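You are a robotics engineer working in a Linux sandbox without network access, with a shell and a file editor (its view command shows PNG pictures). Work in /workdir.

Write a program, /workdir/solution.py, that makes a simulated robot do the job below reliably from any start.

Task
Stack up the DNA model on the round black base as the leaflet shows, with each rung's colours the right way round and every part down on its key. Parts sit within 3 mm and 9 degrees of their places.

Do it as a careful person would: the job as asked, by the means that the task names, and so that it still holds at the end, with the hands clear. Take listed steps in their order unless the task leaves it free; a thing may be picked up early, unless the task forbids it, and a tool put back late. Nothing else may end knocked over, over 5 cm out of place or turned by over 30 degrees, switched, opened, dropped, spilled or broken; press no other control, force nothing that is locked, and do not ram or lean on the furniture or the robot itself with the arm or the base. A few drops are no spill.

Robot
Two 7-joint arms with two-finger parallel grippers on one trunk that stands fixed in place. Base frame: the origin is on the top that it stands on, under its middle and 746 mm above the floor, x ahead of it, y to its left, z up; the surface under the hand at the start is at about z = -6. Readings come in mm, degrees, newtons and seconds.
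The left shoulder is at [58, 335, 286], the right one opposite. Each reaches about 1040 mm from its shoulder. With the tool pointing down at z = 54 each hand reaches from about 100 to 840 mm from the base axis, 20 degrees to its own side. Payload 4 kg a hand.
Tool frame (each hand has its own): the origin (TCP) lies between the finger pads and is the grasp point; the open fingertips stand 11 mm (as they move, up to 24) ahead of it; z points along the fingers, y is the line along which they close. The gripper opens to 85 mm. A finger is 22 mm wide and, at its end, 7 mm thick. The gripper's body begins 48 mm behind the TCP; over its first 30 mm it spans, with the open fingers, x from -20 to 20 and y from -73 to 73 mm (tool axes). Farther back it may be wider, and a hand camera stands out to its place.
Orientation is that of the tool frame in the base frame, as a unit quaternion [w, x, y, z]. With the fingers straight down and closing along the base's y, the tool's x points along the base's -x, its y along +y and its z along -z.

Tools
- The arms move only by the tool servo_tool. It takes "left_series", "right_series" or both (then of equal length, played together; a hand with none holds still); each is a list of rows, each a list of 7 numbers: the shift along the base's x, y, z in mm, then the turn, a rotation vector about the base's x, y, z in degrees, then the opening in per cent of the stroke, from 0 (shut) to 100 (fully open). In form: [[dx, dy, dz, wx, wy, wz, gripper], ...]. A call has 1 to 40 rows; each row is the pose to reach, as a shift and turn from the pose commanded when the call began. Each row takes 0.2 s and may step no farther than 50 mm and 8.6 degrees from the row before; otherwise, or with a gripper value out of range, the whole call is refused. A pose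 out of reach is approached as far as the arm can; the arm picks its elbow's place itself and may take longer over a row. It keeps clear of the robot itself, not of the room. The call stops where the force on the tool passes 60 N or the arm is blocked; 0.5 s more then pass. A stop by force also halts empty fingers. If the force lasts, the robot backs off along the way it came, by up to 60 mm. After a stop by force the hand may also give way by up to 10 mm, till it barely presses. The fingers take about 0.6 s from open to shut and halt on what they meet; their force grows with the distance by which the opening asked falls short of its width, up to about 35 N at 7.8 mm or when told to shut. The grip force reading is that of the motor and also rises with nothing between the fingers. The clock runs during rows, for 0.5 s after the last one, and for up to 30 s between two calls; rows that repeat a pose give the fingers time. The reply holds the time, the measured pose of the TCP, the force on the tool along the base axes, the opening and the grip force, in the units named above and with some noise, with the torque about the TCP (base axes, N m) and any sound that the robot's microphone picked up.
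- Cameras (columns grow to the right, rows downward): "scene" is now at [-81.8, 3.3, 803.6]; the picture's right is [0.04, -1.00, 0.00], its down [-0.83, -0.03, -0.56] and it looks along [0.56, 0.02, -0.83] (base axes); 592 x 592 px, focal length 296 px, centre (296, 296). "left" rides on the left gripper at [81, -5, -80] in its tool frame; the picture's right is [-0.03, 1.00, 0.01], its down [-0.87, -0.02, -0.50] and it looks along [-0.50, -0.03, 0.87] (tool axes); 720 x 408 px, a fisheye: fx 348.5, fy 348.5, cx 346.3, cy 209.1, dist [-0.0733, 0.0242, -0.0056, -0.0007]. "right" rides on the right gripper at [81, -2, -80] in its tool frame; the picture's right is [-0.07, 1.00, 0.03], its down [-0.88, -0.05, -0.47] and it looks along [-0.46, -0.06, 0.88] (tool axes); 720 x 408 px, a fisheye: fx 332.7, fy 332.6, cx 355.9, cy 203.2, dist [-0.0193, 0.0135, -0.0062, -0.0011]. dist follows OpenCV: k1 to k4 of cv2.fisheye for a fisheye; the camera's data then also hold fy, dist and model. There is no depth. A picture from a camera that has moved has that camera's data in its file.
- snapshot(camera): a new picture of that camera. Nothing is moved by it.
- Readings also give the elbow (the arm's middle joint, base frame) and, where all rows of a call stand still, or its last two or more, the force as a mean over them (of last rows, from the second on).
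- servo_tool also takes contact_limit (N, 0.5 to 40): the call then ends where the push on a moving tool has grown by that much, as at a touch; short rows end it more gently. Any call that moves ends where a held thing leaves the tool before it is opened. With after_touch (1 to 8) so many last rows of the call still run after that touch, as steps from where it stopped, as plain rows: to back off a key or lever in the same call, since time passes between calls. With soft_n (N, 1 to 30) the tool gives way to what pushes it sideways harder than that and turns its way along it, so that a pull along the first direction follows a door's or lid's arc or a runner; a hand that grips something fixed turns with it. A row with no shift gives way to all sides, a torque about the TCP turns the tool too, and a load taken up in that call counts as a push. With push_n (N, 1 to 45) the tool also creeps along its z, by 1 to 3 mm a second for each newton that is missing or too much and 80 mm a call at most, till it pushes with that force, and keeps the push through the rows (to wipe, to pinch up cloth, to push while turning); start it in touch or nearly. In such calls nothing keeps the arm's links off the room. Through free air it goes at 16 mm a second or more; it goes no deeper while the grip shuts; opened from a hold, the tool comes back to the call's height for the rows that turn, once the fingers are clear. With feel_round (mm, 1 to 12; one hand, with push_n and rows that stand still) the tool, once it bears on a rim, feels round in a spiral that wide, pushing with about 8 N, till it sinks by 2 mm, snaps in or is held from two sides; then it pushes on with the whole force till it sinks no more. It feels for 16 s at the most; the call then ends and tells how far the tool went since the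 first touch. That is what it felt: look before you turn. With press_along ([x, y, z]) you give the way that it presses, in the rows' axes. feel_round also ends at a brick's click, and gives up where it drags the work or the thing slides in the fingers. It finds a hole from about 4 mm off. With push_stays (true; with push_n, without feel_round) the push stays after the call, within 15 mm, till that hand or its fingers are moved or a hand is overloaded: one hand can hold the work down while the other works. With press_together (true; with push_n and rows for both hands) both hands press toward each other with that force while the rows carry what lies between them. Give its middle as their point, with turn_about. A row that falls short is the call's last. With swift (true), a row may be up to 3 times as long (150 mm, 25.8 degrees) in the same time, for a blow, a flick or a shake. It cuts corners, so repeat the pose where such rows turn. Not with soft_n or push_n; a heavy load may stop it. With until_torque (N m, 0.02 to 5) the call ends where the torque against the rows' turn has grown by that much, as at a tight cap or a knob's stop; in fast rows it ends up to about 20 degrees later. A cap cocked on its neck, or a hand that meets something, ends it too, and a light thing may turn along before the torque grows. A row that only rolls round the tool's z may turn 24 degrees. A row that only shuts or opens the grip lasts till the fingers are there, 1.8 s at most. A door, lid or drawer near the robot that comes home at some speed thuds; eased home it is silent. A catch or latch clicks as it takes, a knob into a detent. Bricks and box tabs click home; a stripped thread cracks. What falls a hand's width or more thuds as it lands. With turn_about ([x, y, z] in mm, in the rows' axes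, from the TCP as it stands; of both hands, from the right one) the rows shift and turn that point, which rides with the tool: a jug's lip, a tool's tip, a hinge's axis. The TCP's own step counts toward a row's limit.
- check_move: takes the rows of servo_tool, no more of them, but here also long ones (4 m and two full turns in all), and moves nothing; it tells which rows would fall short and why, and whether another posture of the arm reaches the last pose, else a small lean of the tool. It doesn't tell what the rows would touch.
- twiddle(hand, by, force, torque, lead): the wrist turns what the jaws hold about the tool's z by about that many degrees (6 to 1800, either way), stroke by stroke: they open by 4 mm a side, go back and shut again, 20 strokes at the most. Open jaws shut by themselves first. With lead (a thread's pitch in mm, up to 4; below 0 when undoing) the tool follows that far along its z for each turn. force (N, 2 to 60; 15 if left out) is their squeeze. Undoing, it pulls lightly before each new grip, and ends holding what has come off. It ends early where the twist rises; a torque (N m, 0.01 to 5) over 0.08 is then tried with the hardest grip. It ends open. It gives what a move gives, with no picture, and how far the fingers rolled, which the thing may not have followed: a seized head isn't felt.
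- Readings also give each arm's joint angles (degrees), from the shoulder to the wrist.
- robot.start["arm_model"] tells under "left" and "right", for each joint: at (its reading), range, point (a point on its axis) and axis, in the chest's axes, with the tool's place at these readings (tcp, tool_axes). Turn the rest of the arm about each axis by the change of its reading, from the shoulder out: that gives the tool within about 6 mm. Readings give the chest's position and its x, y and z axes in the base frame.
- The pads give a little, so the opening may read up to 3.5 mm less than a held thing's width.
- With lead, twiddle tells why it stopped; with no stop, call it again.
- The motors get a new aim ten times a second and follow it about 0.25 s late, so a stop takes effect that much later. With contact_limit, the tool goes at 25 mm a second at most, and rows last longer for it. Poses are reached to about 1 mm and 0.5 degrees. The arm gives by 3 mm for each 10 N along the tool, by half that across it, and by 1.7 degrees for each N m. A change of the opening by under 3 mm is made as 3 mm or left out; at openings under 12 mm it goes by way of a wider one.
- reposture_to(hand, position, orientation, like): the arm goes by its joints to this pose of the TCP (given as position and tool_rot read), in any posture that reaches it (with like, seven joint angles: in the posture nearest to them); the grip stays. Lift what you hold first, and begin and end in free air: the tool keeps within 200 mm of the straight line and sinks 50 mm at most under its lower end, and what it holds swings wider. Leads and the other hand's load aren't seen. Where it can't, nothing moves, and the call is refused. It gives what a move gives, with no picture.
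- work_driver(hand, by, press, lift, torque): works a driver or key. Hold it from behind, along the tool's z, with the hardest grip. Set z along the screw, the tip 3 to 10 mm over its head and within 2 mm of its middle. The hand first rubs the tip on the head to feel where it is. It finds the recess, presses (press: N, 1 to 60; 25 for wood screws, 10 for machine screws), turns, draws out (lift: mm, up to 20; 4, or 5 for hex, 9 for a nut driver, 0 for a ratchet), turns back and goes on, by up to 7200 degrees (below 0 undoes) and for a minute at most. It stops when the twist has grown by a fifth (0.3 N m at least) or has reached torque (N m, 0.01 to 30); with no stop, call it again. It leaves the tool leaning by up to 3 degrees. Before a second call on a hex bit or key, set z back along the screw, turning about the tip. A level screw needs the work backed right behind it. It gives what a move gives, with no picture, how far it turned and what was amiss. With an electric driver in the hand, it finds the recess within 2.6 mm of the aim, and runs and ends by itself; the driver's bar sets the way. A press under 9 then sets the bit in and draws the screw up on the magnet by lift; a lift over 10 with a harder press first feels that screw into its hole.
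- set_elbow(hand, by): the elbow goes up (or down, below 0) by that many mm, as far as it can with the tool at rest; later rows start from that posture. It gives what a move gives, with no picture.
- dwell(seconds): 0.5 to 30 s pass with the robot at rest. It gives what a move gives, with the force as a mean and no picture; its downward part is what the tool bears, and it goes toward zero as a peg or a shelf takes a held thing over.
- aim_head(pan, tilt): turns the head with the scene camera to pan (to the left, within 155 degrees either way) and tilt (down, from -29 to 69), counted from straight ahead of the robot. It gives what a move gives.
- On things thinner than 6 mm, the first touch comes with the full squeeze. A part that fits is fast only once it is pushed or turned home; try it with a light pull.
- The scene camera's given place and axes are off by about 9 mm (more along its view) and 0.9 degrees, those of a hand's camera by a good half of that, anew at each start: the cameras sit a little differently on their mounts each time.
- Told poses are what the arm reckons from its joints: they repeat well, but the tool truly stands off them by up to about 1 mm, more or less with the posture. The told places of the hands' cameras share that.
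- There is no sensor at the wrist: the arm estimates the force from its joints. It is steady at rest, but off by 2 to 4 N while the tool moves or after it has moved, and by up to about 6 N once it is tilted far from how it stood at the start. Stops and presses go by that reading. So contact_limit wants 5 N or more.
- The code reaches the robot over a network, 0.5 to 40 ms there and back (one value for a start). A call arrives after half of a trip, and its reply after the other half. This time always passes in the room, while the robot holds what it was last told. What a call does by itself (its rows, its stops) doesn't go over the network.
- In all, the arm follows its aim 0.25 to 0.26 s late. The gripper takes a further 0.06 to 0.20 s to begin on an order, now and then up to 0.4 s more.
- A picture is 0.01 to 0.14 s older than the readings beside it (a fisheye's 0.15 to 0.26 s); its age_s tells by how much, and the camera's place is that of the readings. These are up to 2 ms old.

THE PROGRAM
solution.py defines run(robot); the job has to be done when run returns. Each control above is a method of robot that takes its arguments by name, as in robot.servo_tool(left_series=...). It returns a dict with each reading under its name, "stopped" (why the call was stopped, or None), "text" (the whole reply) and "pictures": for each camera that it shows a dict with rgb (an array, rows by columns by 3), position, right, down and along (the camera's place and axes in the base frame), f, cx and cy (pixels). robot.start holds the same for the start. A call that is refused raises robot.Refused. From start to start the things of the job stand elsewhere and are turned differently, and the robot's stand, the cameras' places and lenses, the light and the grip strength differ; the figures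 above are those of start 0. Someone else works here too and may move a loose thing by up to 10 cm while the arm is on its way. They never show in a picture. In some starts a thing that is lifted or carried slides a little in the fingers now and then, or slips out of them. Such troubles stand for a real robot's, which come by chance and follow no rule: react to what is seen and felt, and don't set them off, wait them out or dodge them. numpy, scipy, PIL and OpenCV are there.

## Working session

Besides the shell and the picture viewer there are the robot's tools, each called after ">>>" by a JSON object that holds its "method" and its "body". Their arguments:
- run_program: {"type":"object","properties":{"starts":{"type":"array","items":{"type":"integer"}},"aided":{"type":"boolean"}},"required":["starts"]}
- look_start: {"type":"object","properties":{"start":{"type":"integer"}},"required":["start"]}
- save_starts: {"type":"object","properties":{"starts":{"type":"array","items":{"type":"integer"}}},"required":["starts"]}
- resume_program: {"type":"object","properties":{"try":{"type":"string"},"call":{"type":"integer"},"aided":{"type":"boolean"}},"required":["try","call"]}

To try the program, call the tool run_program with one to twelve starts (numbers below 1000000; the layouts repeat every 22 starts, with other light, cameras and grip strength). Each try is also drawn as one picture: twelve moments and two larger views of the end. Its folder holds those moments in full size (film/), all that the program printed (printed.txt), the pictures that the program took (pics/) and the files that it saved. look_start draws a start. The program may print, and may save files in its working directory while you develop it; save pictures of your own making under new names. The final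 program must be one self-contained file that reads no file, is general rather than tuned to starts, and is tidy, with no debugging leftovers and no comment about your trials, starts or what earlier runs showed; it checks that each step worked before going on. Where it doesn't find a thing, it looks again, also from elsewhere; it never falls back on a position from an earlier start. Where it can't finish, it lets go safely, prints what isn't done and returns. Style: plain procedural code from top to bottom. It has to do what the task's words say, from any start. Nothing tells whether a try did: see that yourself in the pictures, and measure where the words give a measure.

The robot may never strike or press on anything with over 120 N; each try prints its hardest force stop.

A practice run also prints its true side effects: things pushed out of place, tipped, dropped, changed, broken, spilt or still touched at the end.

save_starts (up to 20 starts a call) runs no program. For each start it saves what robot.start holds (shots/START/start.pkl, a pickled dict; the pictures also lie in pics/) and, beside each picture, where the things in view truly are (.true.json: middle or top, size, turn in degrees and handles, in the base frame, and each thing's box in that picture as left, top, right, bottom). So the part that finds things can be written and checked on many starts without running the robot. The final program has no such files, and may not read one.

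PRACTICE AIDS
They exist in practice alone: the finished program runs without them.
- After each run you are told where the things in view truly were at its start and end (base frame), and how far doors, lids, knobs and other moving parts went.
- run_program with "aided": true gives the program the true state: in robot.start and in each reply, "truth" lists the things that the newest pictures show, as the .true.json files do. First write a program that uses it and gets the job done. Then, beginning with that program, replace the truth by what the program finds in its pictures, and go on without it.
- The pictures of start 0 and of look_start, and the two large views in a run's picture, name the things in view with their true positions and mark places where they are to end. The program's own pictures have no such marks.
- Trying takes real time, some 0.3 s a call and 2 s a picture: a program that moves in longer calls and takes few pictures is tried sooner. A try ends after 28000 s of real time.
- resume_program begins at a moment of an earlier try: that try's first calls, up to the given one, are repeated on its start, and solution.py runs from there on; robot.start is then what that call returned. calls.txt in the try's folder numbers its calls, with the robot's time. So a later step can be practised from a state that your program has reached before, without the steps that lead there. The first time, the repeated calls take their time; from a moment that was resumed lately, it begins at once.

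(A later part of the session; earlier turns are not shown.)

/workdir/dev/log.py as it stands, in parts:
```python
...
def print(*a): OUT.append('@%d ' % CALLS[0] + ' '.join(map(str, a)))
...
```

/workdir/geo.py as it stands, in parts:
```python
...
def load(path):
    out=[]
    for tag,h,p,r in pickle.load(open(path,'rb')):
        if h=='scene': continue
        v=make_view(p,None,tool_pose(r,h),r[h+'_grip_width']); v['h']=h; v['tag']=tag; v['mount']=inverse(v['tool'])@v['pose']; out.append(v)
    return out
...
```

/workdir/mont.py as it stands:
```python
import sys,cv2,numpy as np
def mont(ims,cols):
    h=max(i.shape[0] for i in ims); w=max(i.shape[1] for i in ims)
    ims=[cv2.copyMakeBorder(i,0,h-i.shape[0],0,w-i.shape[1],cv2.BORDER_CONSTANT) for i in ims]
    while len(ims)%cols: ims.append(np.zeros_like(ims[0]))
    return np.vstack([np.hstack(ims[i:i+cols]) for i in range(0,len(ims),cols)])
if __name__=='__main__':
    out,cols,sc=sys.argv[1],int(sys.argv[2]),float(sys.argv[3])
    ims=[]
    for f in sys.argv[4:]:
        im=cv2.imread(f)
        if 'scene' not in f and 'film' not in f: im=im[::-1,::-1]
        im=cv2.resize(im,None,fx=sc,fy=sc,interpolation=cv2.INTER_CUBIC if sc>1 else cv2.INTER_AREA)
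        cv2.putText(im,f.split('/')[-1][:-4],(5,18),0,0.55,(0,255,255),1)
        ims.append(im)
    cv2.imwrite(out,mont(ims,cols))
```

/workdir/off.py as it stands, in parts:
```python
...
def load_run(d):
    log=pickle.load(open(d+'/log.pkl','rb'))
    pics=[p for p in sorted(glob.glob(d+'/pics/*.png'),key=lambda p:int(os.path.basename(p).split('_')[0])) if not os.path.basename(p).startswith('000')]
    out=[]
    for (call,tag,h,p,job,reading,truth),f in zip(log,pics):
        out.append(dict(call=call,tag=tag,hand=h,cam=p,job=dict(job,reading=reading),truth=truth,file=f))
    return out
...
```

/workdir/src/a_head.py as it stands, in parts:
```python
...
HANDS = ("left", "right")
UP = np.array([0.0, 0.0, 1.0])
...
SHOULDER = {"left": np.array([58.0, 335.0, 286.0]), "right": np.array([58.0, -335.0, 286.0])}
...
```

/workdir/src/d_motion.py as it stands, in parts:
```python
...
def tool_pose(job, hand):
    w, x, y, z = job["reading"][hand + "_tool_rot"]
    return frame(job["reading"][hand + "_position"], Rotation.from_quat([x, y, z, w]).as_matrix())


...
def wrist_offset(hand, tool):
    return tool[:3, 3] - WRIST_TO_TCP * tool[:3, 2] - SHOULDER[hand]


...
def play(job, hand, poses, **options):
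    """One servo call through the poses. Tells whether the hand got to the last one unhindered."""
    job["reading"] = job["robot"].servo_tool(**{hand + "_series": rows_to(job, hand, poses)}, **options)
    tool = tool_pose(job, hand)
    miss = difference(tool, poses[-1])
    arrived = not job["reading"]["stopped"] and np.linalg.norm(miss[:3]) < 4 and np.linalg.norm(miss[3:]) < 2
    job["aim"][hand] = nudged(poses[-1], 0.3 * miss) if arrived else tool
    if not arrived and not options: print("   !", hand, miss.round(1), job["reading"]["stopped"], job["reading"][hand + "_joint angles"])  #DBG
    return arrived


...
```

>>> {"method": "run_program", "body": {"starts": [21,17,5,11,15,3,8,1,2,14,19,9], "aided": true}}

```text
start 21: the program ran to its end; ended at 842 s after 571 calls; force stops 0; side effects: none; picture: runs/012_start21/film.png
truly, at the start (base frame, mm): green and red rung middle [276.0, 367.0, 17.0], turned 7.0 degrees; helix spacer middle [183.0, -33.0, 15.0], turned -174.0 degrees; yellow and blue rung middle [275.0, -21.0, 17.0], turned -164.0 degrees; helix spacer middle [188.0, -93.0, 15.0], turned -112.0 degrees; yellow and blue rung middle [286.0, 247.0, 17.0], turned -174.0 degrees; helix spacer middle [185.0, -165.0, 15.0], turned 3.0 degrees; green and red rung middle [302.0, 319.0, 17.0], turned 6.0 degrees; helix spacer middle [196.0, -216.0, 15.0], turned 106.0 degrees; green and red rung middle [372.0, -240.0, 13.0], turned 165.0 degrees; helix spacer middle [162.0, 433.0, 15.0], turned -160.0 degrees; yellow and blue rung middle [311.0, 426.0, 17.0], turned 5.0 degrees; helix spacer middle [194.0, 382.0, 15.0], turned 45.0 degrees; green and red rung middle [279.0, -106.0, 17.0], turned 9.0 degrees; helix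 spacer middle [173.0, 304.0, 15.0], turned -175.0 degrees; yellow and blue rung middle [271.0, -160.0, 17.0], turned 12.0 degrees; helix base middle [220.0, 97.0, 16.0], turned -72.0 degrees
truly, at the end (base frame, mm): green and red rung middle [220.0, 97.0, 159.0], turned 145.0 degrees; yellow and blue rung middle [220.0, 98.0, 59.0], turned -36.0 degrees; yellow and blue rung middle [220.0, 97.0, 139.0], turned 109.0 degrees; green and red rung middle [220.0, 98.0, 99.0], turned -145.0 degrees; helix spacer middle [220.0, 98.0, 107.0], turned 71.0 degrees; green and red rung middle [220.0, 98.0, 119.0], turned -108.0 degrees; helix spacer middle [220.0, 97.0, 167.0], turned -179.0 degrees; yellow and blue rung middle [220.0, 97.0, 179.0], turned 0.0 degrees; helix spacer middle [220.0, 98.0, 147.0], turned -35.0 degrees; green and red rung middle [220.0, 98.0, 39.0], turned -73.0 degrees; helix spacer middle [220.0, 98.0, 127.0], turned -72.0 degrees; yellow and blue rung middle [220.0, 97.0, 79.0], turned 180.0 degrees
@571 The model is complete.

start 17: the program ran to its end; ended at 919 s after 608 calls; force stops 0; side effects: none; picture: runs/012_start17/film.png
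truly, at the start (base frame, mm): green and red rung middle [327.0, 391.0, 11.0], turned 1.0 degrees; helix spacer middle [204.0, 25.0, 9.0], turned -167.0 degrees; yellow and blue rung middle [345.0, 276.0, 11.0], turned -161.0 degrees; helix spacer middle [189.0, -24.0, 9.0], turned -41.0 degrees; yellow and blue rung middle [330.0, 329.0, 11.0], turned -158.0 degrees; helix spacer middle [149.0, -118.0, 9.0], turned 62.0 degrees; green and red rung middle [283.0, -59.0, 11.0], turned -19.0 degrees; helix spacer middle [151.0, -245.0, 0.0], turned -109.0 degrees; green and red rung middle [266.0, -125.0, 11.0], turned -173.0 degrees; helix spacer middle [186.0, 444.0, 9.0], turned -23.0 degrees; yellow and blue rung middle [243.0, -187.0, 11.0], turned -1.0 degrees; helix spacer middle [191.0, 366.0, 9.0], turned -88.0 degrees; green and red rung middle [303.0, 11.0, 11.0], turned -16.0 degrees; helix spacer middle [225.0, 327.0, 9.0], turned -125.0 degrees; yellow and blue rung middle [403.0, 480.0, 3.0], turned -81.0 degrees; helix leaflet middle [584.0, 144.0, 124.0], turned -104.0 degrees
truly, at the end (base frame, mm): green and red rung middle [262.0, 123.0, 158.0], turned 65.0 degrees; yellow and blue rung middle [261.0, 123.0, 137.0], turned 28.0 degrees; yellow and blue rung middle [262.0, 122.0, 75.0], turned 99.0 degrees; green and red rung middle [262.0, 122.0, 116.0], turned 172.0 degrees; helix spacer middle [262.0, 123.0, 124.0], turned 28.0 degrees; green and red rung middle [261.0, 123.0, 96.0], turned 136.0 degrees; helix spacer middle [262.0, 122.0, 166.0], turned -78.0 degrees; yellow and blue rung middle [262.0, 123.0, 55.0], turned -115.0 degrees; helix spacer middle [262.0, 123.0, 145.0], turned 65.0 degrees; green and red rung middle [261.0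, 123.0, 34.0], turned -152.0 degrees; yellow and blue rung middle [262.0, 122.0, 179.0], turned -78.0 degrees
@608 The model is complete.

start 5: the program ran to its end; ended at 738 s after 521 calls; force stops 0; side effects: none; picture: runs/012_start5/film.png
truly, at the start (base frame, mm): green and red rung middle [257.0, 298.0, 11.0], turned -1.0 degrees; helix spacer middle [158.0, -58.0, 2.0], turned -98.0 degrees; yellow and blue rung middle [287.0, 202.0, 11.0], turned -4.0 degrees; helix spacer middle [224.0, -206.0, 9.0], turned 177.0 degrees; yellow and blue rung middle [302.0, -217.0, 11.0], turned 176.0 degrees; helix spacer middle [210.0, -325.0, 2.0], turned -68.0 degrees; green and red rung middle [318.0, -107.0, 11.0], turned -179.0 degrees; helix spacer middle [185.0, -284.0, 9.0], turned 156.0 degrees; green and red rung middle [310.0, -163.0, 11.0], turned 167.0 degrees; helix spacer middle [164.0, 303.0, 9.0], turned 132.0 degrees; yellow and blue rung middle [292.0, -265.0, 11.0], turned -6.0 degrees; helix spacer middle [386.0, 324.0, 2.0], turned -71.0 degrees; green and red rung middle [291.0, 251.0, 11.0], turned -179.0 degrees; helix spacer middle [184.0, 241.0, 9.0], turned -62.0 degrees; yellow and blue rung middle [338.0, 421.0, 4.0], turned -45.0 degrees; helix leaflet middle [560.0, -5.0, 127.0], turned -87.0 degrees
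truly, at the end (base frame, mm): green and red rung middle [288.0, 23.0, 143.0], turned 161.0 degrees; yellow and blue rung middle [288.0, 22.0, 50.0], turned -20.0 degrees; yellow and blue rung middle [288.0, 22.0, 69.0], turned -164.0 degrees; helix spacer middle [288.0, 23.0, 132.0], turned -19.0 degrees; green and red rung middle [287.0, 22.0, 32.0], turned -56.0 degrees; helix spacer middle [287.0, 22.0, 113.0], turned 125.0 degrees; green and red rung middle [287.0, 22.0, 88.0], turned -127.0 degrees; helix spacer middle [289.0, 23.0, 151.0], turned -163.0 degrees; yellow and blue rung middle [287.0, 22.0, 125.0], turned 125.0 degrees; green and red rung middle [287.0, 22.0, 106.0], turned -91.0 degrees; helix spacer middle [287.0, 22.0, 95.0], turned 89.0 degrees; yellow and blue rung middle [289.0, 23.0, 162.0], turned 16.0 degrees
@521 The model is complete.

start 11: the program ran to its end; ended at 1015 s after 662 calls; force stops 0; side effects: none; picture: runs/012_start11/film.png
truly, at the start (base frame, mm): green and red rung middle [281.0, 396.0, 15.0], turned 1.0 degrees; helix spacer middle [145.0, -22.0, 13.0], turned 149.0 degrees; yellow and blue rung middle [253.0, -169.0, 15.0], turned 8.0 degrees; helix spacer middle [359.0, -98.0, 5.0], turned 105.0 degrees; yellow and blue rung middle [290.0, 256.0, 15.0], turned 167.0 degrees; helix spacer middle [112.0, -153.0, 13.0], turned -107.0 degrees; green and red rung middle [304.0, 315.0, 15.0], turned -8.0 degrees; helix spacer middle [209.0, -243.0, 13.0], turned 139.0 degrees; green and red rung middle [310.0, 467.0, 15.0], turned -37.0 degrees; helix spacer middle [208.0, 433.0, 13.0], turned -80.0 degrees; yellow and blue rung middle [255.0, -7.0, 15.0], turned -9.0 degrees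; helix spacer middle [175.0, 392.0, 13.0], turned -160.0 degrees; green and red rung middle [261.0, -76.0, 15.0], turned -170.0 degrees; helix spacer middle [186.0, 294.0, 13.0], turned 54.0 degrees; yellow and blue rung middle [247.0, -271.0, 12.0], turned -116.0 degrees; helix leaflet middle [547.0, -42.0, 129.0], turned -108.0 degrees
truly, at the end (base frame, mm): green and red rung middle [224.0, 110.0, 158.0], turned 130.0 degrees; helix spacer middle [224.0, 110.0, 106.0], turned -123.0 degrees; yellow and blue rung middle [224.0, 110.0, 138.0], turned 93.0 degrees; yellow and blue rung middle [223.0, 109.0, 78.0], turned 165.0 degrees; green and red rung middle [224.0, 110.0, 118.0], turned -123.0 degrees; green and red rung middle [224.0, 109.0, 98.0], turned -159.0 degrees; helix spacer middle [224.0, 110.0, 146.0], turned -50.0 degrees; yellow and blue rung middle [223.0, 110.0, 58.0], turned -51.0 degrees; helix spacer middle [224.0, 110.0, 166.0], turned 166.0 degrees; green and red rung middle [224.0, 110.0, 37.0], turned -86.0 degrees; helix spacer middle [224.0, 110.0, 126.0], turned 93.0 degrees; yellow and blue rung middle [224.0, 109.0, 179.0], turned -14.0 degrees
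@662 The model is complete.

start 15: the program ran to its end; ended at 1217 s after 814 calls; force stops 0; side effects: none; picture: runs/012_start15/film.png
truly, at the start (base frame, mm): green and red rung middle [285.0, 304.0, 11.0], turned 180.0 degrees; helix spacer middle [204.0, -118.0, 9.0], turned 133.0 degrees; yellow and blue rung middle [287.0, -340.0, 11.0], turned 151.0 degrees; helix spacer middle [198.0, -191.0, 9.0], turned 13.0 degrees; yellow and blue rung middle [286.0, 239.0, 11.0], turned 3.0 degrees; helix spacer middle [401.0, -186.0, 1.0], turned -78.0 degrees; green and red rung middle [299.0, 176.0, 11.0], turned 3.0 degrees; helix spacer middle [177.0, -277.0, 9.0], turned 93.0 degrees; green and red rung middle [303.0, -129.0, 11.0], turned 178.0 degrees; helix spacer middle [152.0, 382.0, 9.0], turned -76.0 degrees; yellow and blue rung middle [299.0, -183.0, 11.0], turned -17.0 degrees; helix spacer middle [163.0, 312.0, 9.0], turned 95.0 degrees; green and red rung middle [310.0, -243.0, 11.0], turned 2.0 degrees; helix spacer middle [426.0, 318.0, 1.0], turned -122.0 degrees; yellow and blue rung middle [304.0, 394.0, 11.0], turned -146.0 degrees; helix leaflet middle [556.0, -98.0, 125.0], turned -95.0 degrees
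truly, at the end (base frame, mm): green and red rung middle [296.0, 8.0, 147.0], turned 152.0 degrees; yellow and blue rung middle [296.0, 8.0, 167.0], turned 7.0 degrees; yellow and blue rung middle [297.0, 8.0, 51.0], turned -29.0 degrees; green and red rung middle [296.0, 7.0, 90.0], turned -137.0 degrees; green and red rung middle [297.0, 8.0, 32.0], turned -64.0 degrees; helix spacer middle [296.0, 8.0, 155.0], turned 8.0 degrees; yellow and blue rung middle [296.0, 7.0, 70.0], turned -173.0 degrees; green and red rung middle [297.0, 7.0, 109.0], turned -101.0 degrees; yellow and blue rung middle [297.0, 8.0, 128.0], turned 115.0 degrees
@814 The model is complete.

start 3: the program ran to its end; ended at 761 s after 547 calls; force stops 0; side effects: none; picture: runs/012_start3/film.png
truly, at the start (base frame, mm): green and red rung middle [309.0, -109.0, 16.0], turned -177.0 degrees; helix spacer middle [215.0, 10.0, 14.0], turned -10.0 degrees; yellow and blue rung middle [278.0, 267.0, 16.0], turned -12.0 degrees; helix spacer middle [204.0, -69.0, 14.0], turned -150.0 degrees; yellow and blue rung middle [319.0, -42.0, 16.0], turned 10.0 degrees; helix spacer middle [210.0, -180.0, 14.0], turned -60.0 degrees; green and red rung middle [290.0, 321.0, 16.0], turned -5.0 degrees; helix spacer middle [257.0, -237.0, 6.0], turned 79.0 degrees; green and red rung middle [352.0, -246.0, 8.0], turned 173.0 degrees; helix spacer middle [386.0, 274.0, 6.0], turned 161.0 degrees; yellow and blue rung middle [275.0, 396.0, 16.0], turned 151.0 degrees; helix spacer middle [184.0, 502.0, 6.0], turned 14.0 degrees; green and red rung middle [312.0, 17.0, 16.0], turned -178.0 degrees; helix spacer middle [205.0, 319.0, 14.0], turned 125.0 degrees; yellow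 and blue rung middle [388.0, 464.0, 13.0], turned -179.0 degrees; right helix board middle [266.0, -89.0, 2.0], turned -87.0 degrees
truly, at the end (base frame, mm): green and red rung middle [236.0, 136.0, 97.0], turned 169.0 degrees; yellow and blue rung middle [236.0, 137.0, 58.0], turned -81.0 degrees; yellow and blue rung middle [236.0, 137.0, 136.0], turned 63.0 degrees; helix spacer middle [236.0, 136.0, 104.0], turned -154.0 degrees; green and red rung middle [237.0, 137.0, 156.0], turned 99.0 degrees; helix spacer middle [236.0, 137.0, 124.0], turned 62.0 degrees; green and red rung middle [236.0, 137.0, 117.0], turned -154.0 degrees; yellow and blue rung middle [237.0, 136.0, 176.0], turned -45.0 degrees; helix spacer middle [237.0, 136.0, 164.0], turned -45.0 degrees; green and red rung middle [236.0, 137.0, 38.0], turned -118.0 degrees; helix spacer middle [237.0, 137.0, 144.0], turned -81.0 degrees; yellow and blue rung middle [236.0, 137.0, 77.0], turned 134.0 degrees
@547 The model is complete.

start 8: the program ran to its end; ended at 760 s after 524 calls; force stops 0; side effects: none; picture: runs/012_start8/film.png
truly, at the start (base frame, mm): green and red rung middle [367.0, -205.0, 11.0], turned -1.0 degrees; helix spacer middle [249.0, -60.0, 6.0], turned 178.0 degrees; yellow and blue rung middle [375.0, 354.0, 11.0], turned -10.0 degrees; helix spacer middle [230.0, 318.0, 9.0], turned -150.0 degrees; yellow and blue rung middle [375.0, -139.0, 11.0], turned 170.0 degrees; helix spacer middle [269.0, 238.0, 9.0], turned -26.0 degrees; green and red rung middle [332.0, -280.0, 11.0], turned 0.0 degrees; helix spacer middle [459.0, -147.0, 1.0], turned -141.0 degrees; green and red rung middle [346.0, -328.0, 7.0], turned -139.0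 degrees; helix spacer middle [245.0, -95.0, 9.0], turned 93.0 degrees; yellow and blue rung middle [356.0, 310.0, 11.0], turned -10.0 degrees; helix spacer middle [468.0, 203.0, 1.0], turned -103.0 degrees; green and red rung middle [367.0, 253.0, 11.0], turned -19.0 degrees; helix spacer middle [248.0, -273.0, 9.0], turned -64.0 degrees; yellow and blue rung middle [455.0, 416.0, 4.0], turned 2.0 degrees; right helix board middle [316.0, 282.0, -3.0], turned -92.0 degrees
truly, at the end (base frame, mm): green and red rung middle [339.0, 33.0, 91.0], turned -151.0 degrees; helix spacer middle [339.0, 33.0, 157.0], turned -7.0 degrees; yellow and blue rung middle [338.0, 33.0, 169.0], turned -6.0 degrees; yellow and blue rung middle [339.0, 32.0, 72.0], turned 173.0 degrees; green and red rung middle [338.0, 33.0, 111.0], turned -115.0 degrees; green and red rung middle [339.0, 33.0, 149.0], turned 135.0 degrees; yellow and blue rung middle [339.0, 33.0, 130.0], turned 100.0 degrees; green and red rung middle [339.0, 32.0, 33.0], turned -79.0 degrees; yellow and blue rung middle [339.0, 32.0, 52.0], turned -43.0 degrees
@524 The model is complete.

start 1: the program ran to its end; ended at 779 s after 530 calls; force stops 0; side effects: none; picture: runs/012_start1/film.png
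truly, at the start (base frame, mm): green and red rung middle [306.0, 275.0, 9.0], turned -14.0 degrees; helix spacer middle [148.0, -88.0, 7.0], turned 154.0 degrees; yellow and blue rung middle [282.0, -213.0, 9.0], turned -11.0 degrees; helix spacer middle [364.0, -259.0, 0.0], turned 27.0 degrees; yellow and blue rung middle [280.0, 221.0, 9.0], turned 169.0 degrees; helix spacer middle [177.0, -345.0, 0.0], turned 119.0 degrees; green and red rung middle [298.0, 149.0, 9.0], turned -166.0 degrees; helix spacer middle [176.0, -185.0, 7.0], turned 116.0 degrees; green and red rung middle [316.0, -348.0, 2.0], turned 26.0 degrees; helix spacer middle [184.0, 334.0, 7.0], turned 59.0 degrees; yellow and blue rung middle [273.0, -157.0, 9.0], turned -1.0 degrees; helix spacer middle [225.0, 337.0, 7.0], turned -176.0 degrees; green and red rung middle [276.0, -100.0, 9.0], turned 174.0 degrees; helix spacer middle [192.0, 235.0, 7.0], turned 171.0 degrees; yellow and blue rung middle [351.0, 381.0, 2.0], turned 150.0 degrees; helix leaflet middle [507.0, -62.0, 124.0], turned -92.0 degrees
truly, at the end (base frame, mm): green and red rung middle [262.0, 23.0, 109.0], turned -155.0 degrees; yellow and blue rung middle [262.0, 24.0, 128.0], turned 62.0 degrees; yellow and blue rung middle [261.0, 23.0, 51.0], turned -83.0 degrees; helix spacer middle [262.0, 23.0, 155.0], turned -46.0 degrees; green and red rung middle [262.0, 23.0, 89.0], turned 170.0 degrees; green and red rung middle [262.0, 23.0, 148.0], turned 98.0 degrees; helix spacer middle [261.0, 23.0, 136.0], turned 98.0 degrees; yellow and blue rung middle [261.0, 23.0, 70.0], turned 134.0 degrees; helix spacer middle [262.0, 24.0, 116.0], turned -118.0 degrees; green and red rung middle [261.0, 23.0, 31.0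], turned -119.0 degrees; helix spacer middle [261.0, 23.0, 97.0], turned -155.0 degrees; yellow and blue rung middle [262.0, 23.0, 167.0], turned -47.0 degrees
@530 The model is complete.

start 2: the program ran to its end; ended at 984 s after 655 calls; force stops 0; side effects: none; picture: runs/012_start2/film.png
truly, at the start (base frame, mm): green and red rung middle [265.0, -251.0, 11.0], turned 174.0 degrees; helix spacer middle [158.0, -45.0, 9.0], turned -45.0 degrees; yellow and blue rung middle [280.0, 186.0, 11.0], turned -5.0 degrees; helix spacer middle [378.0, -116.0, 1.0], turned -175.0 degrees; yellow and blue rung middle [268.0, 255.0, 11.0], turned 163.0 degrees; helix spacer middle [151.0, -297.0, 1.0], turned -131.0 degrees; green and red rung middle [276.0, -115.0, 11.0], turned -171.0 degrees; helix spacer middle [172.0, -229.0, 9.0], turned -168.0 degrees; green and red rung middle [278.0, -55.0, 11.0], turned -12.0 degrees; helix spacer middle [205.0, 414.0, 9.0], turned -113.0 degrees; yellow and blue rung middle [283.0, 332.0, 11.0], turned -177.0 degrees; helix spacer middle [182.0, 326.0, 9.0], turned 73.0 degrees; green and red rung middle [264.0, -178.0, 11.0], turned -6.0 degrees; helix spacer middle [257.0, 419.0, 9.0], turned 117.0 degrees; yellow and blue rung middle [404.0, 434.0, 3.0], turned 105.0 degrees; helix leaflet middle [571.0, 93.0, 126.0], turned -89.0 degrees
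truly, at the end (base frame, mm): green and red rung middle [253.0, 74.0, 113.0], turned -164.0 degrees; yellow and blue rung middle [253.0, 72.0, 53.0], turned -91.0 degrees; yellow and blue rung middle [253.0, 74.0, 133.0], turned 52.0 degrees; helix spacer middle [253.0, 74.0, 160.0], turned -56.0 degrees; green and red rung middle [254.0, 73.0, 93.0], turned 160.0 degrees; green and red rung middle [253.0, 73.0, 33.0], turned -128.0 degrees; helix spacer middle [253.0, 74.0, 140.0], turned -92.0 degrees; yellow and blue rung middle [253.0, 74.0, 172.0], turned -56.0 degrees; helix spacer middle [253.0, 74.0, 120.0], turned -128.0 degrees; green and red rung middle [253.0, 74.0, 152.0], turned 88.0 degrees; helix spacer middle [254.0, 74.0, 101.0], turned 16.0 degrees; yellow and blue rung middle [253.0, 73.0, 73.0], turned 125.0 degrees
@655 Not done: the finished model is not seen to stand as it should. The model has 15 of its 15 parts.

start 14: the program ran to its end; ended at 810 s after 539 calls; force stops 0; side effects: none; picture: runs/012_start14/film.png
truly, at the start (base frame, mm): green and red rung middle [302.0, 346.0, 14.0], turned -5.0 degrees; helix spacer middle [127.0, -15.0, 3.0], turned 52.0 degrees; yellow and blue rung middle [274.0, -86.0, 14.0], turned 176.0 degrees; helix spacer middle [196.0, -65.0, 11.0], turned -108.0 degrees; yellow and blue rung middle [282.0, 217.0, 14.0], turned -2.0 degrees; helix spacer middle [171.0, -153.0, 11.0], turned -82.0 degrees; green and red rung middle [287.0, 280.0, 14.0], turned 158.0 degrees; helix spacer middle [155.0, -244.0, 8.0], turned -95.0 degrees; green and red rung middle [278.0, -139.0, 14.0], turned 179.0 degrees; helix spacer middle [224.0, 418.0, 11.0], turned 50.0 degrees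; yellow and blue rung middle [256.0, -220.0, 14.0], turned -170.0 degrees; helix spacer middle [184.0, 338.0, 11.0], turned -149.0 degrees; green and red rung middle [292.0, -22.0, 14.0], turned -24.0 degrees; helix spacer middle [205.0, 287.0, 11.0], turned -78.0 degrees; yellow and blue rung middle [343.0, 449.0, 10.0], turned 39.0 degrees; helix leaflet middle [588.0, 113.0, 127.0], turned -87.0 degrees
truly, at the end (base frame, mm): green and red rung middle [238.0, 94.0, 153.0], turned 121.0 degrees; helix spacer middle [238.0, 93.0, 160.0], turned -24.0 degrees; yellow and blue rung middle [237.0, 94.0, 133.0], turned 83.0 degrees; yellow and blue rung middle [238.0, 93.0, 54.0], turned -61.0 degrees; green and red rung middle [238.0, 94.0, 113.0], turned -134.0 degrees; helix spacer middle [238.0, 94.0, 140.0], turned -59.0 degrees; green and red rung middle [238.0, 94.0, 94.0], turned -169.0 degrees; helix spacer middle [238.0, 94.0, 101.0], turned 46.0 degrees; yellow and blue rung middle [238.0, 94.0, 74.0], turned 155.0 degrees; helix spacer middle [238.0, 94.0, 121.0], turned -97.0 degrees; green and red rung middle [238.0, 93.0, 35.0], turned -97.0 degrees; yellow and blue rung middle [238.0, 93.0, 172.0], turned -24.0 degrees
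@539 The model is complete.

start 19: the program ran to its end; ended at 902 s after 617 calls; force stops 0; side effects: none; picture: runs/012_start19/film.png
truly, at the start (base frame, mm): green and red rung middle [316.0, 379.0, 13.0], turned 177.0 degrees; helix spacer middle [201.0, 46.0, 10.0], turned -44.0 degrees; yellow and blue rung middle [306.0, 440.0, 13.0], turned -173.0 degrees; helix spacer middle [204.0, -25.0, 10.0], turned -58.0 degrees; yellow and blue rung middle [334.0, 37.0, 13.0], turned -180.0 degrees; helix spacer middle [229.0, -95.0, 10.0], turned -107.0 degrees; green and red rung middle [332.0, 298.0, 13.0], turned 2.0 degrees; helix spacer middle [202.0, -202.0, 6.0], turned 23.0 degrees; green and red rung middle [361.0, -186.0, 11.0], turned -25.0 degrees; helix spacer middle [169.0, 469.0, 10.0], turned -11.0 degrees; yellow and blue rung middle [316.0, -92.0, 13.0], turned 180.0 degrees; helix spacer middle [225.0, 411.0, 10.0], turned -133.0 degrees; green and red rung middle [322.0, -17.0, 13.0], turned 180.0 degrees; helix spacer middle [204.0, 373.0, 10.0], turned -84.0 degrees; yellow and blue rung middle [281.0, 502.0, 13.0], turned -6.0 degrees; right helix board middle [277.0, -63.0, -3.0], turned -86.0 degrees
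truly, at the end (base frame, mm): green and red rung middle [236.0, 170.0, 99.0], turned -159.0 degrees; yellow and blue rung middle [237.0, 170.0, 141.0], turned 92.0 degrees; yellow and blue rung middle [236.0, 170.0, 57.0], turned -52.0 degrees; green and red rung middle [237.0, 170.0, 120.0], turned -124.0 degrees; green and red rung middle [237.0, 170.0, 162.0], turned 131.0 degrees; helix spacer middle [237.0, 170.0, 170.0], turned -13.0 degrees; yellow and blue rung middle [237.0, 170.0, 78.0], turned 164.0 degrees; green and red rung middle [237.0, 170.0, 36.0], turned -87.0 degrees; yellow and blue rung middle [238.0, 170.0, 183.0], turned -13.0 degrees
@617 The model is complete.

start 9: the program ran to its end; ended at 709 s after 489 calls; force stops 0; side effects: none; picture: runs/012_start9/film.png
truly, at the start (base frame, mm): green and red rung middle [272.0, -124.0, 12.0], turned -174.0 degrees; helix spacer middle [120.0, -168.0, 1.0], turned -75.0 degrees; yellow and blue rung middle [279.0, 237.0, 12.0], turned -23.0 degrees; helix spacer middle [167.0, 352.0, 10.0], turned 140.0 degrees; yellow and blue rung middle [252.0, -44.0, 12.0], turned -29.0 degrees; helix spacer middle [183.0, 312.0, 10.0], turned -100.0 degrees; green and red rung middle [287.0, -194.0, 12.0], turned 2.0 degrees; helix spacer middle [193.0, 242.0, 10.0], turned 3.0 degrees; green and red rung middle [300.0, 360.0, 12.0], turned -2.0 degrees; helix spacer middle [228.0, 496.0, 1.0], turned 36.0 degrees; yellow and blue rung middle [303.0, 284.0, 12.0], turned -14.0 degrees; helix spacer middle [183.0, -63.0, 10.0], turned -110.0 degrees; green and red rung middle [293.0, 424.0, 12.0], turned -7.0 degrees; helix spacer middle [270.0, 17.0, 10.0], turned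 58.0 degrees; yellow and blue rung middle [369.0, 488.0, 3.0], turned 174.0 degrees; helix leaflet middle [578.0, 80.0, 126.0], turned -109.0 degrees
truly, at the end (base frame, mm): green and red rung middle [238.0, 123.0, 90.0], turned 179.0 degrees; yellow and blue rung middle [239.0, 123.0, 52.0], turned -74.0 degrees; helix spacer middle [239.0, 123.0, 155.0], turned 142.0 degrees; yellow and blue rung middle [239.0, 123.0, 71.0], turned 142.0 degrees; helix spacer middle [240.0, 123.0, 136.0], turned -74.0 degrees; green and red rung middle [238.0, 124.0, 32.0], turned -110.0 degrees; green and red rung middle [240.0, 123.0, 148.0], turned 106.0 degrees; yellow and blue rung middle [239.0, 123.0, 167.0], turned -38.0 degrees; green and red rung middle [239.0, 123.0, 109.0], turned -145.0 degrees; yellow and blue rung middle [239.0, 123.0, 129.0], turned 71.0 degrees
@489 The model is complete.
```

```bash
cd /workdir && cp -r src src_bak_012
cat > odd.py <<'EOF'
import sys,re
for d in sys.argv[1:]:
    out=[]; prev=''; last=None
    for l in open(d+'/out.txt'):
        w=l.split()
        if len(w)<2: continue
        k=w[1]; t=re.sub(r'\s+',' ',l.strip()).replace('[ ','[').replace(' ]',']')
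        if k=='LEVEL':
            lev='L'+w[2]+w[3][0]; continue
        if k in('check','elbow','mount','sheet','touch','The','reposture','servo_tool'): continue
        if k=='inspect' and prev and not prev.startswith('sits'): out.append('(after %s)'%prev[:70])
        prev=t.split(' ',1)[1]
        if k=='plan' and w[3]=='True' or k=='loose' and float(w[-1])>.65 or k=='grip' and w[-1]=='None' or k in('base','top') and float(w[-1])>.5 or k=='lower' and '(0, 0, 4)' in l or k=='hand' or k=='sits' and (float(w[-1])>.62 or last=='inspect' and float(w[-1])<.4) or k=='survey' and w[2]=='0' and w[-1]=='False' or k=='laid': last=k; prev=prev if k in('hand','loose','grip') else ''; hand=t if k=='hand' else ''; continue
        last=k; prev=''
        if k=='inspect': t='insp'+w[-1]
        if k=='plan': t='%s D%s%s/%s'%(w[0],'K'*(w[4]=='True'),w[5],w[7])
        if k=='lower': t='v'+w[7]
        if k=='SLIPPED': t=lev+' '+hand+' SLIPPED'
        out.append(t[:100])
    print(d.split('/')[-1],' | '.join(out))
EOF
python3 odd.py runs/012_*
```

```text
012_start1 @96 base [-0.48 -0.09 0.14 0.19] 0.45 | @341 loose blue right [280.4 -214.4 0.1] 169.9 tilt 13.1 0.17 | insp0.7 | @485 DK175/0 | @509 top spacer [0.42 0.31 -0.19 0.02] 0.47 | insp0.66
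012_start11 @180 top blue [0.39 0.49 0.16 0.62] 0.47 | @389 D154/18 | @428 D121/6 | L12g @455 hand [-1.35 0.2 0.1] 0.73 25.2 SLIPPED | insp0.7 | @470 sits [0.11 -0.48 -1.25 -1.52 0.45 0.54] 0.62 | @475 ! right [-1.3 41.6 -0.5 -0.3 -0.3 0.9] stopped in row 4 (right hand): the arm was blocked (uppe | @476 set_elbow ['the right upper arm leant on something, up to 14 N', 'stops so far: 1'] | @479 ! right [0.6 96.6 -0.4 -0.7 -0.1 0.1] stopped in row 2 (right hand): the arm was blocked (upper | @480 ! right [0.5 89.7 -1.4 -1.5 -0.3 0.7] stopped in row 2 (right hand): the arm was blocked (upper | @481 ! right [0.5 83.7 -2.1 -2.4 -0.5 1.1] stopped in row 2 (right hand): the arm was blocked (upper | @483 ! right [-168.8 69.3 -227.3 -4.2 7. 51.3] stopped in row 4 (right hand): the arm was blocked (u | @484 reposture_to ['the right upper arm leant on something, up to 10 N', 'hardest press of base, tru | @499 loose green left [188.7 -69. 6.5] 45.3 tilt 1.1 0.6 | @525 ! right [6.3 -10.4 6.7 -0.7 -0.1 -1.9] None [65.2, 64.7, -37.4, 47.7, 26.3, 67.5, 42.5] | @527 ! right [8.9 -1.3 1. 0.1 -0.1 -0.1] None [65.5, 66.1, -37.3, 45.5, 26.0, 67.5, 45.3] | @529 ! right [8.6 -0.3 0.7 0.2 -0.3 -0.3] None [65.3, 66.5, -38.7, 45.2, 27.7, 67.9, 44.5] | insp0.69 | @569 D187/24 | @615 loose blue left [246.7 -270.9 1.9] 64.0 tilt 6.3 0.64 | @616 D123/0 | @659 set_elbow ['hardest press of base, trunk or arm so far: 59 N', 'stops so far: 5'] | insp0.59
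012_start14 @94 base [0.02 0.16 0. -0.21] 0.5 | @377 loose spacer left [156.1 -240.2 1.3] 86.7 tilt 28.2 0.63 | @378 D200/30 | @448 D166/24 | @491 D111/0 | insp0.57
012_start15 @82 survey 0 14 True | @101 survey 1 15 False | @273 top spacer [-0.38 -0.29 0.13 0.97] 0.48 | v6.6 | v3.0 | v3.0 | v2.9 | v7.4 | v3.0 | v3.3 | v3.1 | @380 NOT IN | insp0.62 | @416 survey 0 5 True | @435 survey 1 7 False | @496 loose spacer right [162.9 311.4 2.8] -84.6 tilt 3.7 0.65 | @553 loose spacer left [232.1 -31.4 -1.9] -40.1 tilt 27.6 0.23 | insp0.53 | @581 survey 0 1 True | @600 survey 1 2 False | @606 ! right [2. -11.8 1.5 -0.2 -0.6 0.6] None [61.6, 58.5, -30.8, 61.9, 11.6, 58.9, -111.2] | @608 ! right [4.7 -3.2 0.5 0.3 -0.2 0.2] None [64.6, 63.2, -29.4, 51.3, 10.0, 63.2, -110.9] | @610 ! right [4.2 -0.2 -0.1 -0.1 0.1 0.1] None [64.8, 64.1, -29.9, 49.4, 10.3, 64.7, -111.2] | insp0.55 | @639 survey 0 1 True | @658 survey 1 3 False | @665 loose spacer right [155.6 300.5 -4.1] -1.4 tilt 27.1 0.44 | insp0.61 | @692 survey 0 1 True | @711 survey 1 3 False | @724 D209/30 | insp0.5
012_start17 @100 loose green left [303.6 11.1 2.3] -16.4 tilt 1.4 0.59 | @186 top blue [0.12 -0.38 0.24 -0.01] 0.5 | @196 sits [-0.52 -0.86 1.55 1.3 -0.72 3.4] 0.57 | @237 top blue [0.69 -0.22 0.17 0.51] 0.5 | @262 top spacer [-0.51 -0.23 0.07 -1.98] 0.4 | @382 sits [3.53 -1.88 7.15 -11.6 -24.05 -1.19] 0.53 | insp0.8 | @507 D149/18 | @551 DK171/0 | @577 top spacer [0.8 -0.22 0.04 0.6] 0.46 | insp0.57 | insp0.48
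012_start19 @91 loose green right [321.8 -16. 1.5] 179.5 tilt 0.5 0.65 | L2b @150 hand [1.77 -0.14 0.11] 0.58 26.2 SLIPPED | insp0.8 | v2.4 | v2.4 | v2.4 | v2.2 | @399 sits [2.67 -2.68 1.02 -17.04 -17.99 -2.18] 0.6 | insp0.68 | @416 ! right [-70.5 31.6 -87.7 -4.7 4.5 18.5] stopped in row 3 (right hand): the arm was blocked (up | @417 reposture_to ['the right upper arm leant on something, up to 37 N', 'hardest press of base, tru | @429 set_elbow ['hardest press of base, trunk or arm so far: 53 N', 'stops so far: 1'] | @459 D158/18 | @504 D113/0 | @546 D146/18 | insp0.52
012_start2 L0g @95 hand [0.1 -0.19 -0.07] 0.39 24.8 SLIPPED | insp0.32 | insp0.91 | @184 top green [0.23 -0.2 0.25 -0.06] 0.45 | @194 sits [-0.47 -0.76 1.99 1.51 -1.07 1.95] 0.54 | v5.3 | v5.3 | v5.2 | v5.3 | v5.1 | v5.1 | v5.3 | v5.2 | @339 NOT IN | @341 ! left [0.1 -1.3 7.1 -0. 0.2 0.1] None [68.4, 38.0, -0.5, 108.0, 0.4, 34.2, -69.1] | @342 ! left [-0.1 2.3 -7.5 0.1 0.1 -0.1] None [62.2, 38.9, -0.9, 103.9, 0.7, 37.5, -63.4] | @343 ! left [0. -1.4 6.8 -0. -0.1 -0.1] None [69.0, 38.0, -0.1, 108.0, 0.4, 34.1, -69.3] | @344 ! left [-0.1 0.7 -6.6 0.1 0.2 0.] None [62.7, 38.8, -0.5, 103.8, 0.7, 37.5, -63.6] | @345 ! left [0. -0.7 6.6 0.1 -0.1 0.1] None [69.1, 38.0, 0.1, 108.1, 0.3, 34.0, -69.2] | @346 ! left [0. 1.2 -6.6 0. 0.1 -0.1] None [62.8, 38.8, -0.3, 104.0, 0.6, 37.4, -63.4] | insp0.62 | @360 sits [-0.81 -1.34 -0.64 -1.29 0.98 1.85] 0.61 | @444 base [-0.51 0.32 0. 0.23] 0.27 | @488 sits [-0.99 0.93 -0.41 0.04 -1.43 0.09] 0.56 | @503 top spacer [0.09 0.82 -0.1 0.02] 0.48 | @574 D162/18 | @627 top spacer [0.33 0.36 -0.26 -1.07] 0.48 | insp0.5 | insp0.38 | @655 Not done: the finished model is not seen to stand as it should. The model has 15 of its 15 part
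012_start21 @112 loose spacer left [177.7 -31.3 9.7] -90.8 tilt 19.2 0.2 | insp0.74 | @121 sits [1.71 2.07 -3.08 1.71 -33.45 91.76] 0.44 | @224 loose blue left [270.8 -159.8 7.3] -167.8 tilt 1.7 0.65 | @329 D103/0 | @449 D198/24 | @496 D165/24 | insp0.6
012_start3 @172 top blue [-0.85 0.05 0.36 -0.35] 0.5 | @188 loose blue right [318.5 -43.9 2.9] -167.3 tilt 19.3 0.24 | insp0.74 | @199 ! right [-3.8 28.9 0. 0. -0.5 0.8] stopped in row 5 (right hand): the arm was blocked (upper ar | @200 set_elbow ['hardest press of base, trunk or arm so far: 45 N', 'stops so far: 1'] | @207 set_elbow ['hardest press of base, trunk or arm so far: 45 N', 'stops so far: 1'] | @222 D103/0 | @224 set_elbow ['hardest press of base, trunk or arm so far: 45 N', 'stops so far: 1'] | @472 set_elbow ['hardest press of base, trunk or arm so far: 45 N', 'stops so far: 1'] | @502 D143/6 | @544 set_elbow ['hardest press of base, trunk or arm so far: 45 N', 'stops so far: 1'] | insp0.57
012_start5 @89 WIDTH 23.1 23.6 | @118 WIDTH 23.1 23.6 | @142 WIDTH 23.1 23.6 | @192 WIDTH 23.1 23.6 | @216 WIDTH 23.1 23.6 | @240 WIDTH 23.1 23.6 | @268 WIDTH 23.1 23.6 | @294 WIDTH 23.1 23.6 | @323 WIDTH 23.1 23.6 | @348 WIDTH 23.1 23.6 | @373 WIDTH 23.1 23.6 | @402 WIDTH 23.1 23.6 | @454 loose blue left [336.2 419.1 -3.8] 136.9 tilt 16.7 0.18 | insp0.69 | @492 WIDTH 23.1 23.6 | insp0.61
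012_start8 @194 base [-0.01 0.22 0.02 0.22] 0.45 | @389 loose green right [349.3 -325.7 -1.6] -140.4 tilt 21.8 0.26 | insp0.71 | @454 D137/18 | insp0.61
012_start9 @252 base [-0.17 0.68 -0.02 0.54] 0.33 | @333 base [-0.59 0.01 0.01 0.04] 0.4 | @434 loose spacer right [165.8 352. 0.5] -39.4 tilt 2.8 0.63 | insp0.62
```

```bash
cd /workdir && grep -E "^@(47[0-9]|48[0-4]) " runs/012_start11/out.txt | grep -v " check" | cut -c1-420; echo; grep -E "^@(19[0-9]|200) " runs/012_start3/out.txt | cut -c1-420; echo;  grep -E "^@(41[0-7]) " runs/012_start19/out.txt | cut -c1-420
```

```text
@470   inspect right [-0.71 -0.38 -0.02  0.03] 0.7
@470   sits [ 0.51 -2.51 -0.04 -8.74 -0.37 -2.01] 0.19
@470   sits [ 0.11 -0.48 -1.25 -1.52  0.45  0.54] 0.62
@475    servo_tool ['the right upper arm leant on something, up to 37 N', 'stops so far: 1', 'stopped in row 4 (right hand): the arm was blocked (upper arm on something outside); the commanded pose is now the measured one']
@475    ! right [-1.3 41.6 -0.5 -0.3 -0.3  0.9] stopped in row 4 (right hand): the arm was blocked (upper arm on something outside); the commanded pose is now the measured one [-50.5, 14.0, -85.7, 133.1, 4.4, 36.4, 48.8]
@476    set_elbow ['the right upper arm leant on something, up to 14 N', 'stops so far: 1']
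@476    elbow right [ 54. -76. 410.] 421 -> [95.0, -388.0, 701.0] [-49.3, 10.0, -80.9, 133.1, -3.5, 36.6, 57.8]
@477    servo_tool ['the right upper arm leant on something, up to 17 N', 'stops so far: 1']
@479    servo_tool ['the right upper arm leant on something, up to 49 N', 'hardest press of base, trunk or arm so far: 46 N', 'stops so far: 2', 'stopped in row 2 (right hand): the arm was blocked (upper arm on something outside); the commanded pose is now the measured one']
@479    ! right [ 0.6 96.6 -0.4 -0.7 -0.1  0.1] stopped in row 2 (right hand): the arm was blocked (upper arm on something outside); the commanded pose is now the measured one [-72.1, 10.9, -92.3, 134.9, -3.3, 39.4, 68.0]
@480    servo_tool ['the right upper arm leant on something, up to 42 N', 'hardest press of base, trunk or arm so far: 46 N', 'stops so far: 3', 'stopped in row 2 (right hand): the arm was blocked (upper arm on something outside); the commanded pose is now the measured one']
@480    ! right [ 0.5 89.7 -1.4 -1.5 -0.3  0.7] stopped in row 2 (right hand): the arm was blocked (upper arm on something outside); the commanded pose is now the measured one [-73.9, 10.8, -93.4, 135.0, -2.2, 39.8, 68.4]
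@481    servo_tool ['the right upper arm leant on something, up to 46 N', 'hardest press of base, trunk or arm so far: 46 N', 'stops so far: 4', 'stopped in row 2 (right hand): the arm was blocked (upper arm on something outside); the commanded pose is now the measured one']
@481    ! right [ 0.5 83.7 -2.1 -2.4 -0.5  1.1] stopped in row 2 (right hand): the arm was blocked (upper arm on something outside); the commanded pose is now the measured one [-75.2, 10.7, -94.1, 135.1, -1.3, 40.1, 68.6]
@483    servo_tool ['the right upper arm leant on something, up to 62 N', 'hardest press of base, trunk or arm so far: 59 N', 'stops so far: 5', 'stopped in row 4 (right hand): the arm was blocked (upper arm on something outside); the commanded pose is now the measured one']
@483    ! right [-168.8   69.3 -227.3   -4.2    7.    51.3] stopped in row 4 (right hand): the arm was blocked (upper arm on something outside); the commanded pose is now the measured one [-90.5, 10.4, -108.3, 126.9, 2.2, 49.5, 57.9]
@484    reposture_to ['the right upper arm leant on something, up to 10 N', 'hardest press of base, trunk or arm so far: 59 N', 'stops so far: 5']
@484    reposture right [ -90.5   10.4 -108.3  126.9    2.2   49.5   57.9] [-0.7, 10.5, 0.5, 57.6, -0.6, 87.1, 1.3] None

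@194   inspect right [-0.17  0.06 -0.09 -0.23] 0.74
@194   sits [  1.56  -0.72   0.14  -2.48 -11.17   0.2 ] 0.25
@194   sits [ 0.1  -0.3   0.09 -2.29  0.7   0.55] 0.78
@199    servo_tool ['the right upper arm leant on something, up to 49 N', 'hardest press of base, trunk or arm so far: 45 N', 'stops so far: 1', 'stopped in row 5 (right hand): the arm was blocked (upper arm on something outside); the commanded pose is now the measured one']
@199    ! right [-3.8 28.9  0.   0.  -0.5  0.8] stopped in row 5 (right hand): the arm was blocked (upper arm on something outside); the commanded pose is now the measured one [-31.5, 17.5, -76.9, 129.1, 12.4, 35.7, 33.4]
@200    set_elbow ['hardest press of base, trunk or arm so far: 45 N', 'stops so far: 1']
@200    elbow right [ 99. -67. 403.] 419 -> [122.0, -365.0, 700.9] [-22.4, 10.4, -61.7, 129.3, -2.6, 35.2, 49.7]

@416    servo_tool ['the right upper arm leant on something, up to 55 N', 'hardest press of base, trunk or arm so far: 53 N', 'stops so far: 1', 'stopped in row 3 (right hand): the arm was blocked (upper arm on something outside); the commanded pose is now the measured one']
@416    ! right [-70.5  31.6 -87.7  -4.7   4.5  18.5] stopped in row 3 (right hand): the arm was blocked (upper arm on something outside); the commanded pose is now the measured one [-49.9, 5.7, -58.1, 75.4, 4.5, 81.3, 12.4]
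@417    reposture_to ['the right upper arm leant on something, up to 37 N', 'hardest press of base, trunk or arm so far: 53 N', 'stops so far: 1']
@417    reposture right [-49.9   5.7 -58.1  75.4   4.5  81.3  12.4] [-0.2, 10.4, 1.2, 57.7, -0.9, 87.0, 1.4] None
```

View /workdir/runs/012_start11/film.png

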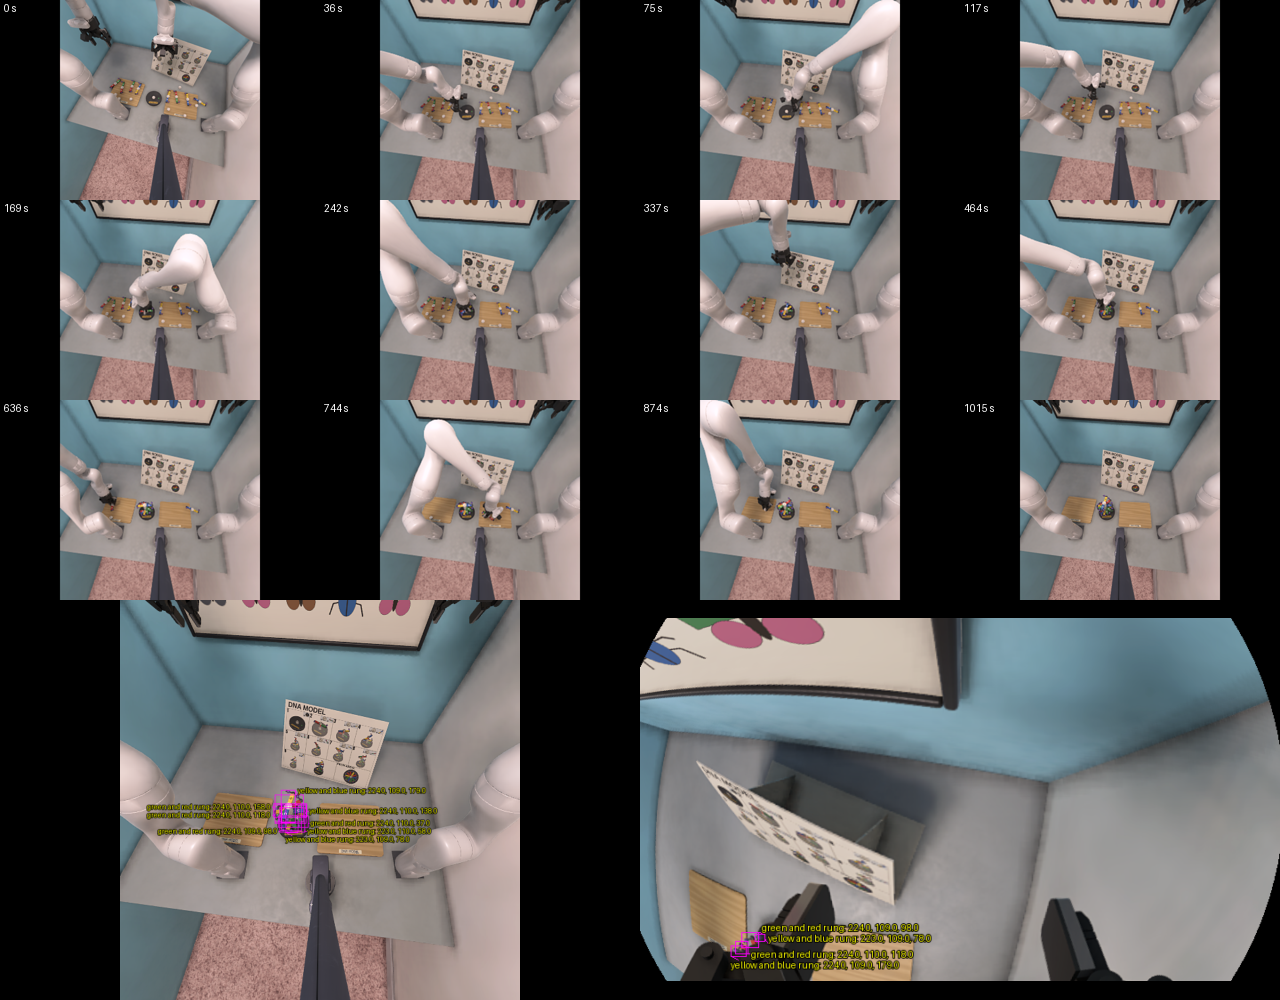

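```bash
cd /workdir && cat > t_sw.py <<'EOF'
from off import *
import sys
import matplotlib; matplotlib.use('Agg'); import matplotlib.pyplot as plt
fig,ax=plt.subplots(len(sys.argv)-1,2,figsize=(14,2.2*(len(sys.argv)-1)))
for i,d in enumerate(sys.argv[1:]):
    R=load_run(d)
    for j,h in enumerate(HANDS):
        o=[]
        for e in R:
            if e['hand']!=h: continue
            job=e['job']; w=wrist_offset(h,tool_pose(job,h)); a=w/np.linalg.norm(w); el=np.array(job['reading'][h+'_elbow'])-SHOULDER[h]
            left=np.cross(UP,a); left/=np.linalg.norm(left); top=np.cross(a,left); sg=np.sign(SHOULDER[h][1])
            o.append((e['call'],sg*np.degrees(np.arctan2(el@left,el@top)),abs(el[1]+SHOULDER[h][1]-job['alcove']),*job['reading'][h+'_joint angles']))
        o=np.array(o); A=ax[i,j]; A.plot(o[:,0],o[:,1],'r.-',label='swivel out'); A.plot(o[:,0],(o[:,2]-470)/5,'b.',label='(wall-470)/5'); A.plot(o[:,0],o[:,5]/2,'g.',label='q3/2'); A.grid(); A.set_title(d+h,fontsize=8); A.set_ylim(-50,50)
ax[0,0].legend(); plt.tight_layout(); plt.savefig('v/a.png',dpi=90)
EOF
python3 t_sw.py runs/012_start{11,19,3,15,2} 2>&1 | tail -3; python3 -c "
import pickle
s=pickle.load(open('shots/0/start.pkl','rb')); m=s['arm_model']
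for k,v in m['right'].items(): print(k,v)
print([ (j['point'],j['axis']) for j in m['left']['joints']][:2])"
```

```text
    import matplotlib; matplotlib.use('Agg'); import matplotlib.pyplot as plt
    ^^^^^^^^^^^^^^^^^
ModuleNotFoundError: No module named 'matplotlib'
at [-17.06, 29.19, -51.74, 81.8, 22.93, 79.95, 144.87]
range [[-175.0, 175.0], [-126.0, 126.0], [-175.0, 175.0], [2.0, 145.0], [-175.0, 175.0], [-117.0, 117.0], [-175.0, 175.0]]
point [[60.0, -330.0, -128.3], [58.4, -335.1, 0.0], [154.6, -371.3, 183.7], [249.7, -396.4, 369.8], [414.7, -273.4, 335.9], [500.0, -213.4, 317.4], [500.0, -213.3, 149.9]]
axis [[0.0, 0.0, 1.0], [0.2934, 0.956, 0.0], [-0.4663, 0.1431, -0.873], [-0.4736, 0.7931, 0.383], [-0.806, -0.5656, 0.1744], [-0.5745, 0.8185, -0.0006], [-0.0005, 0.0004, 1.0]]
slides [False, False, False, False, False, False, False]
tcp [500.0, -213.4, 7.9]
tool_axes [[-1.0, 0.0012, -0.0005], [0.0012, 1.0, -0.0004], [0.0005, -0.0004, -1.0]]Traceback (most recent call last):
  File "<string>", line 5, in <module>
    print([ (j['point'],j['axis']) for j in m['left']['joints']][:2])
                                            ~~~~~~~~~^^^^^^^^^^
KeyError: 'joints'
```

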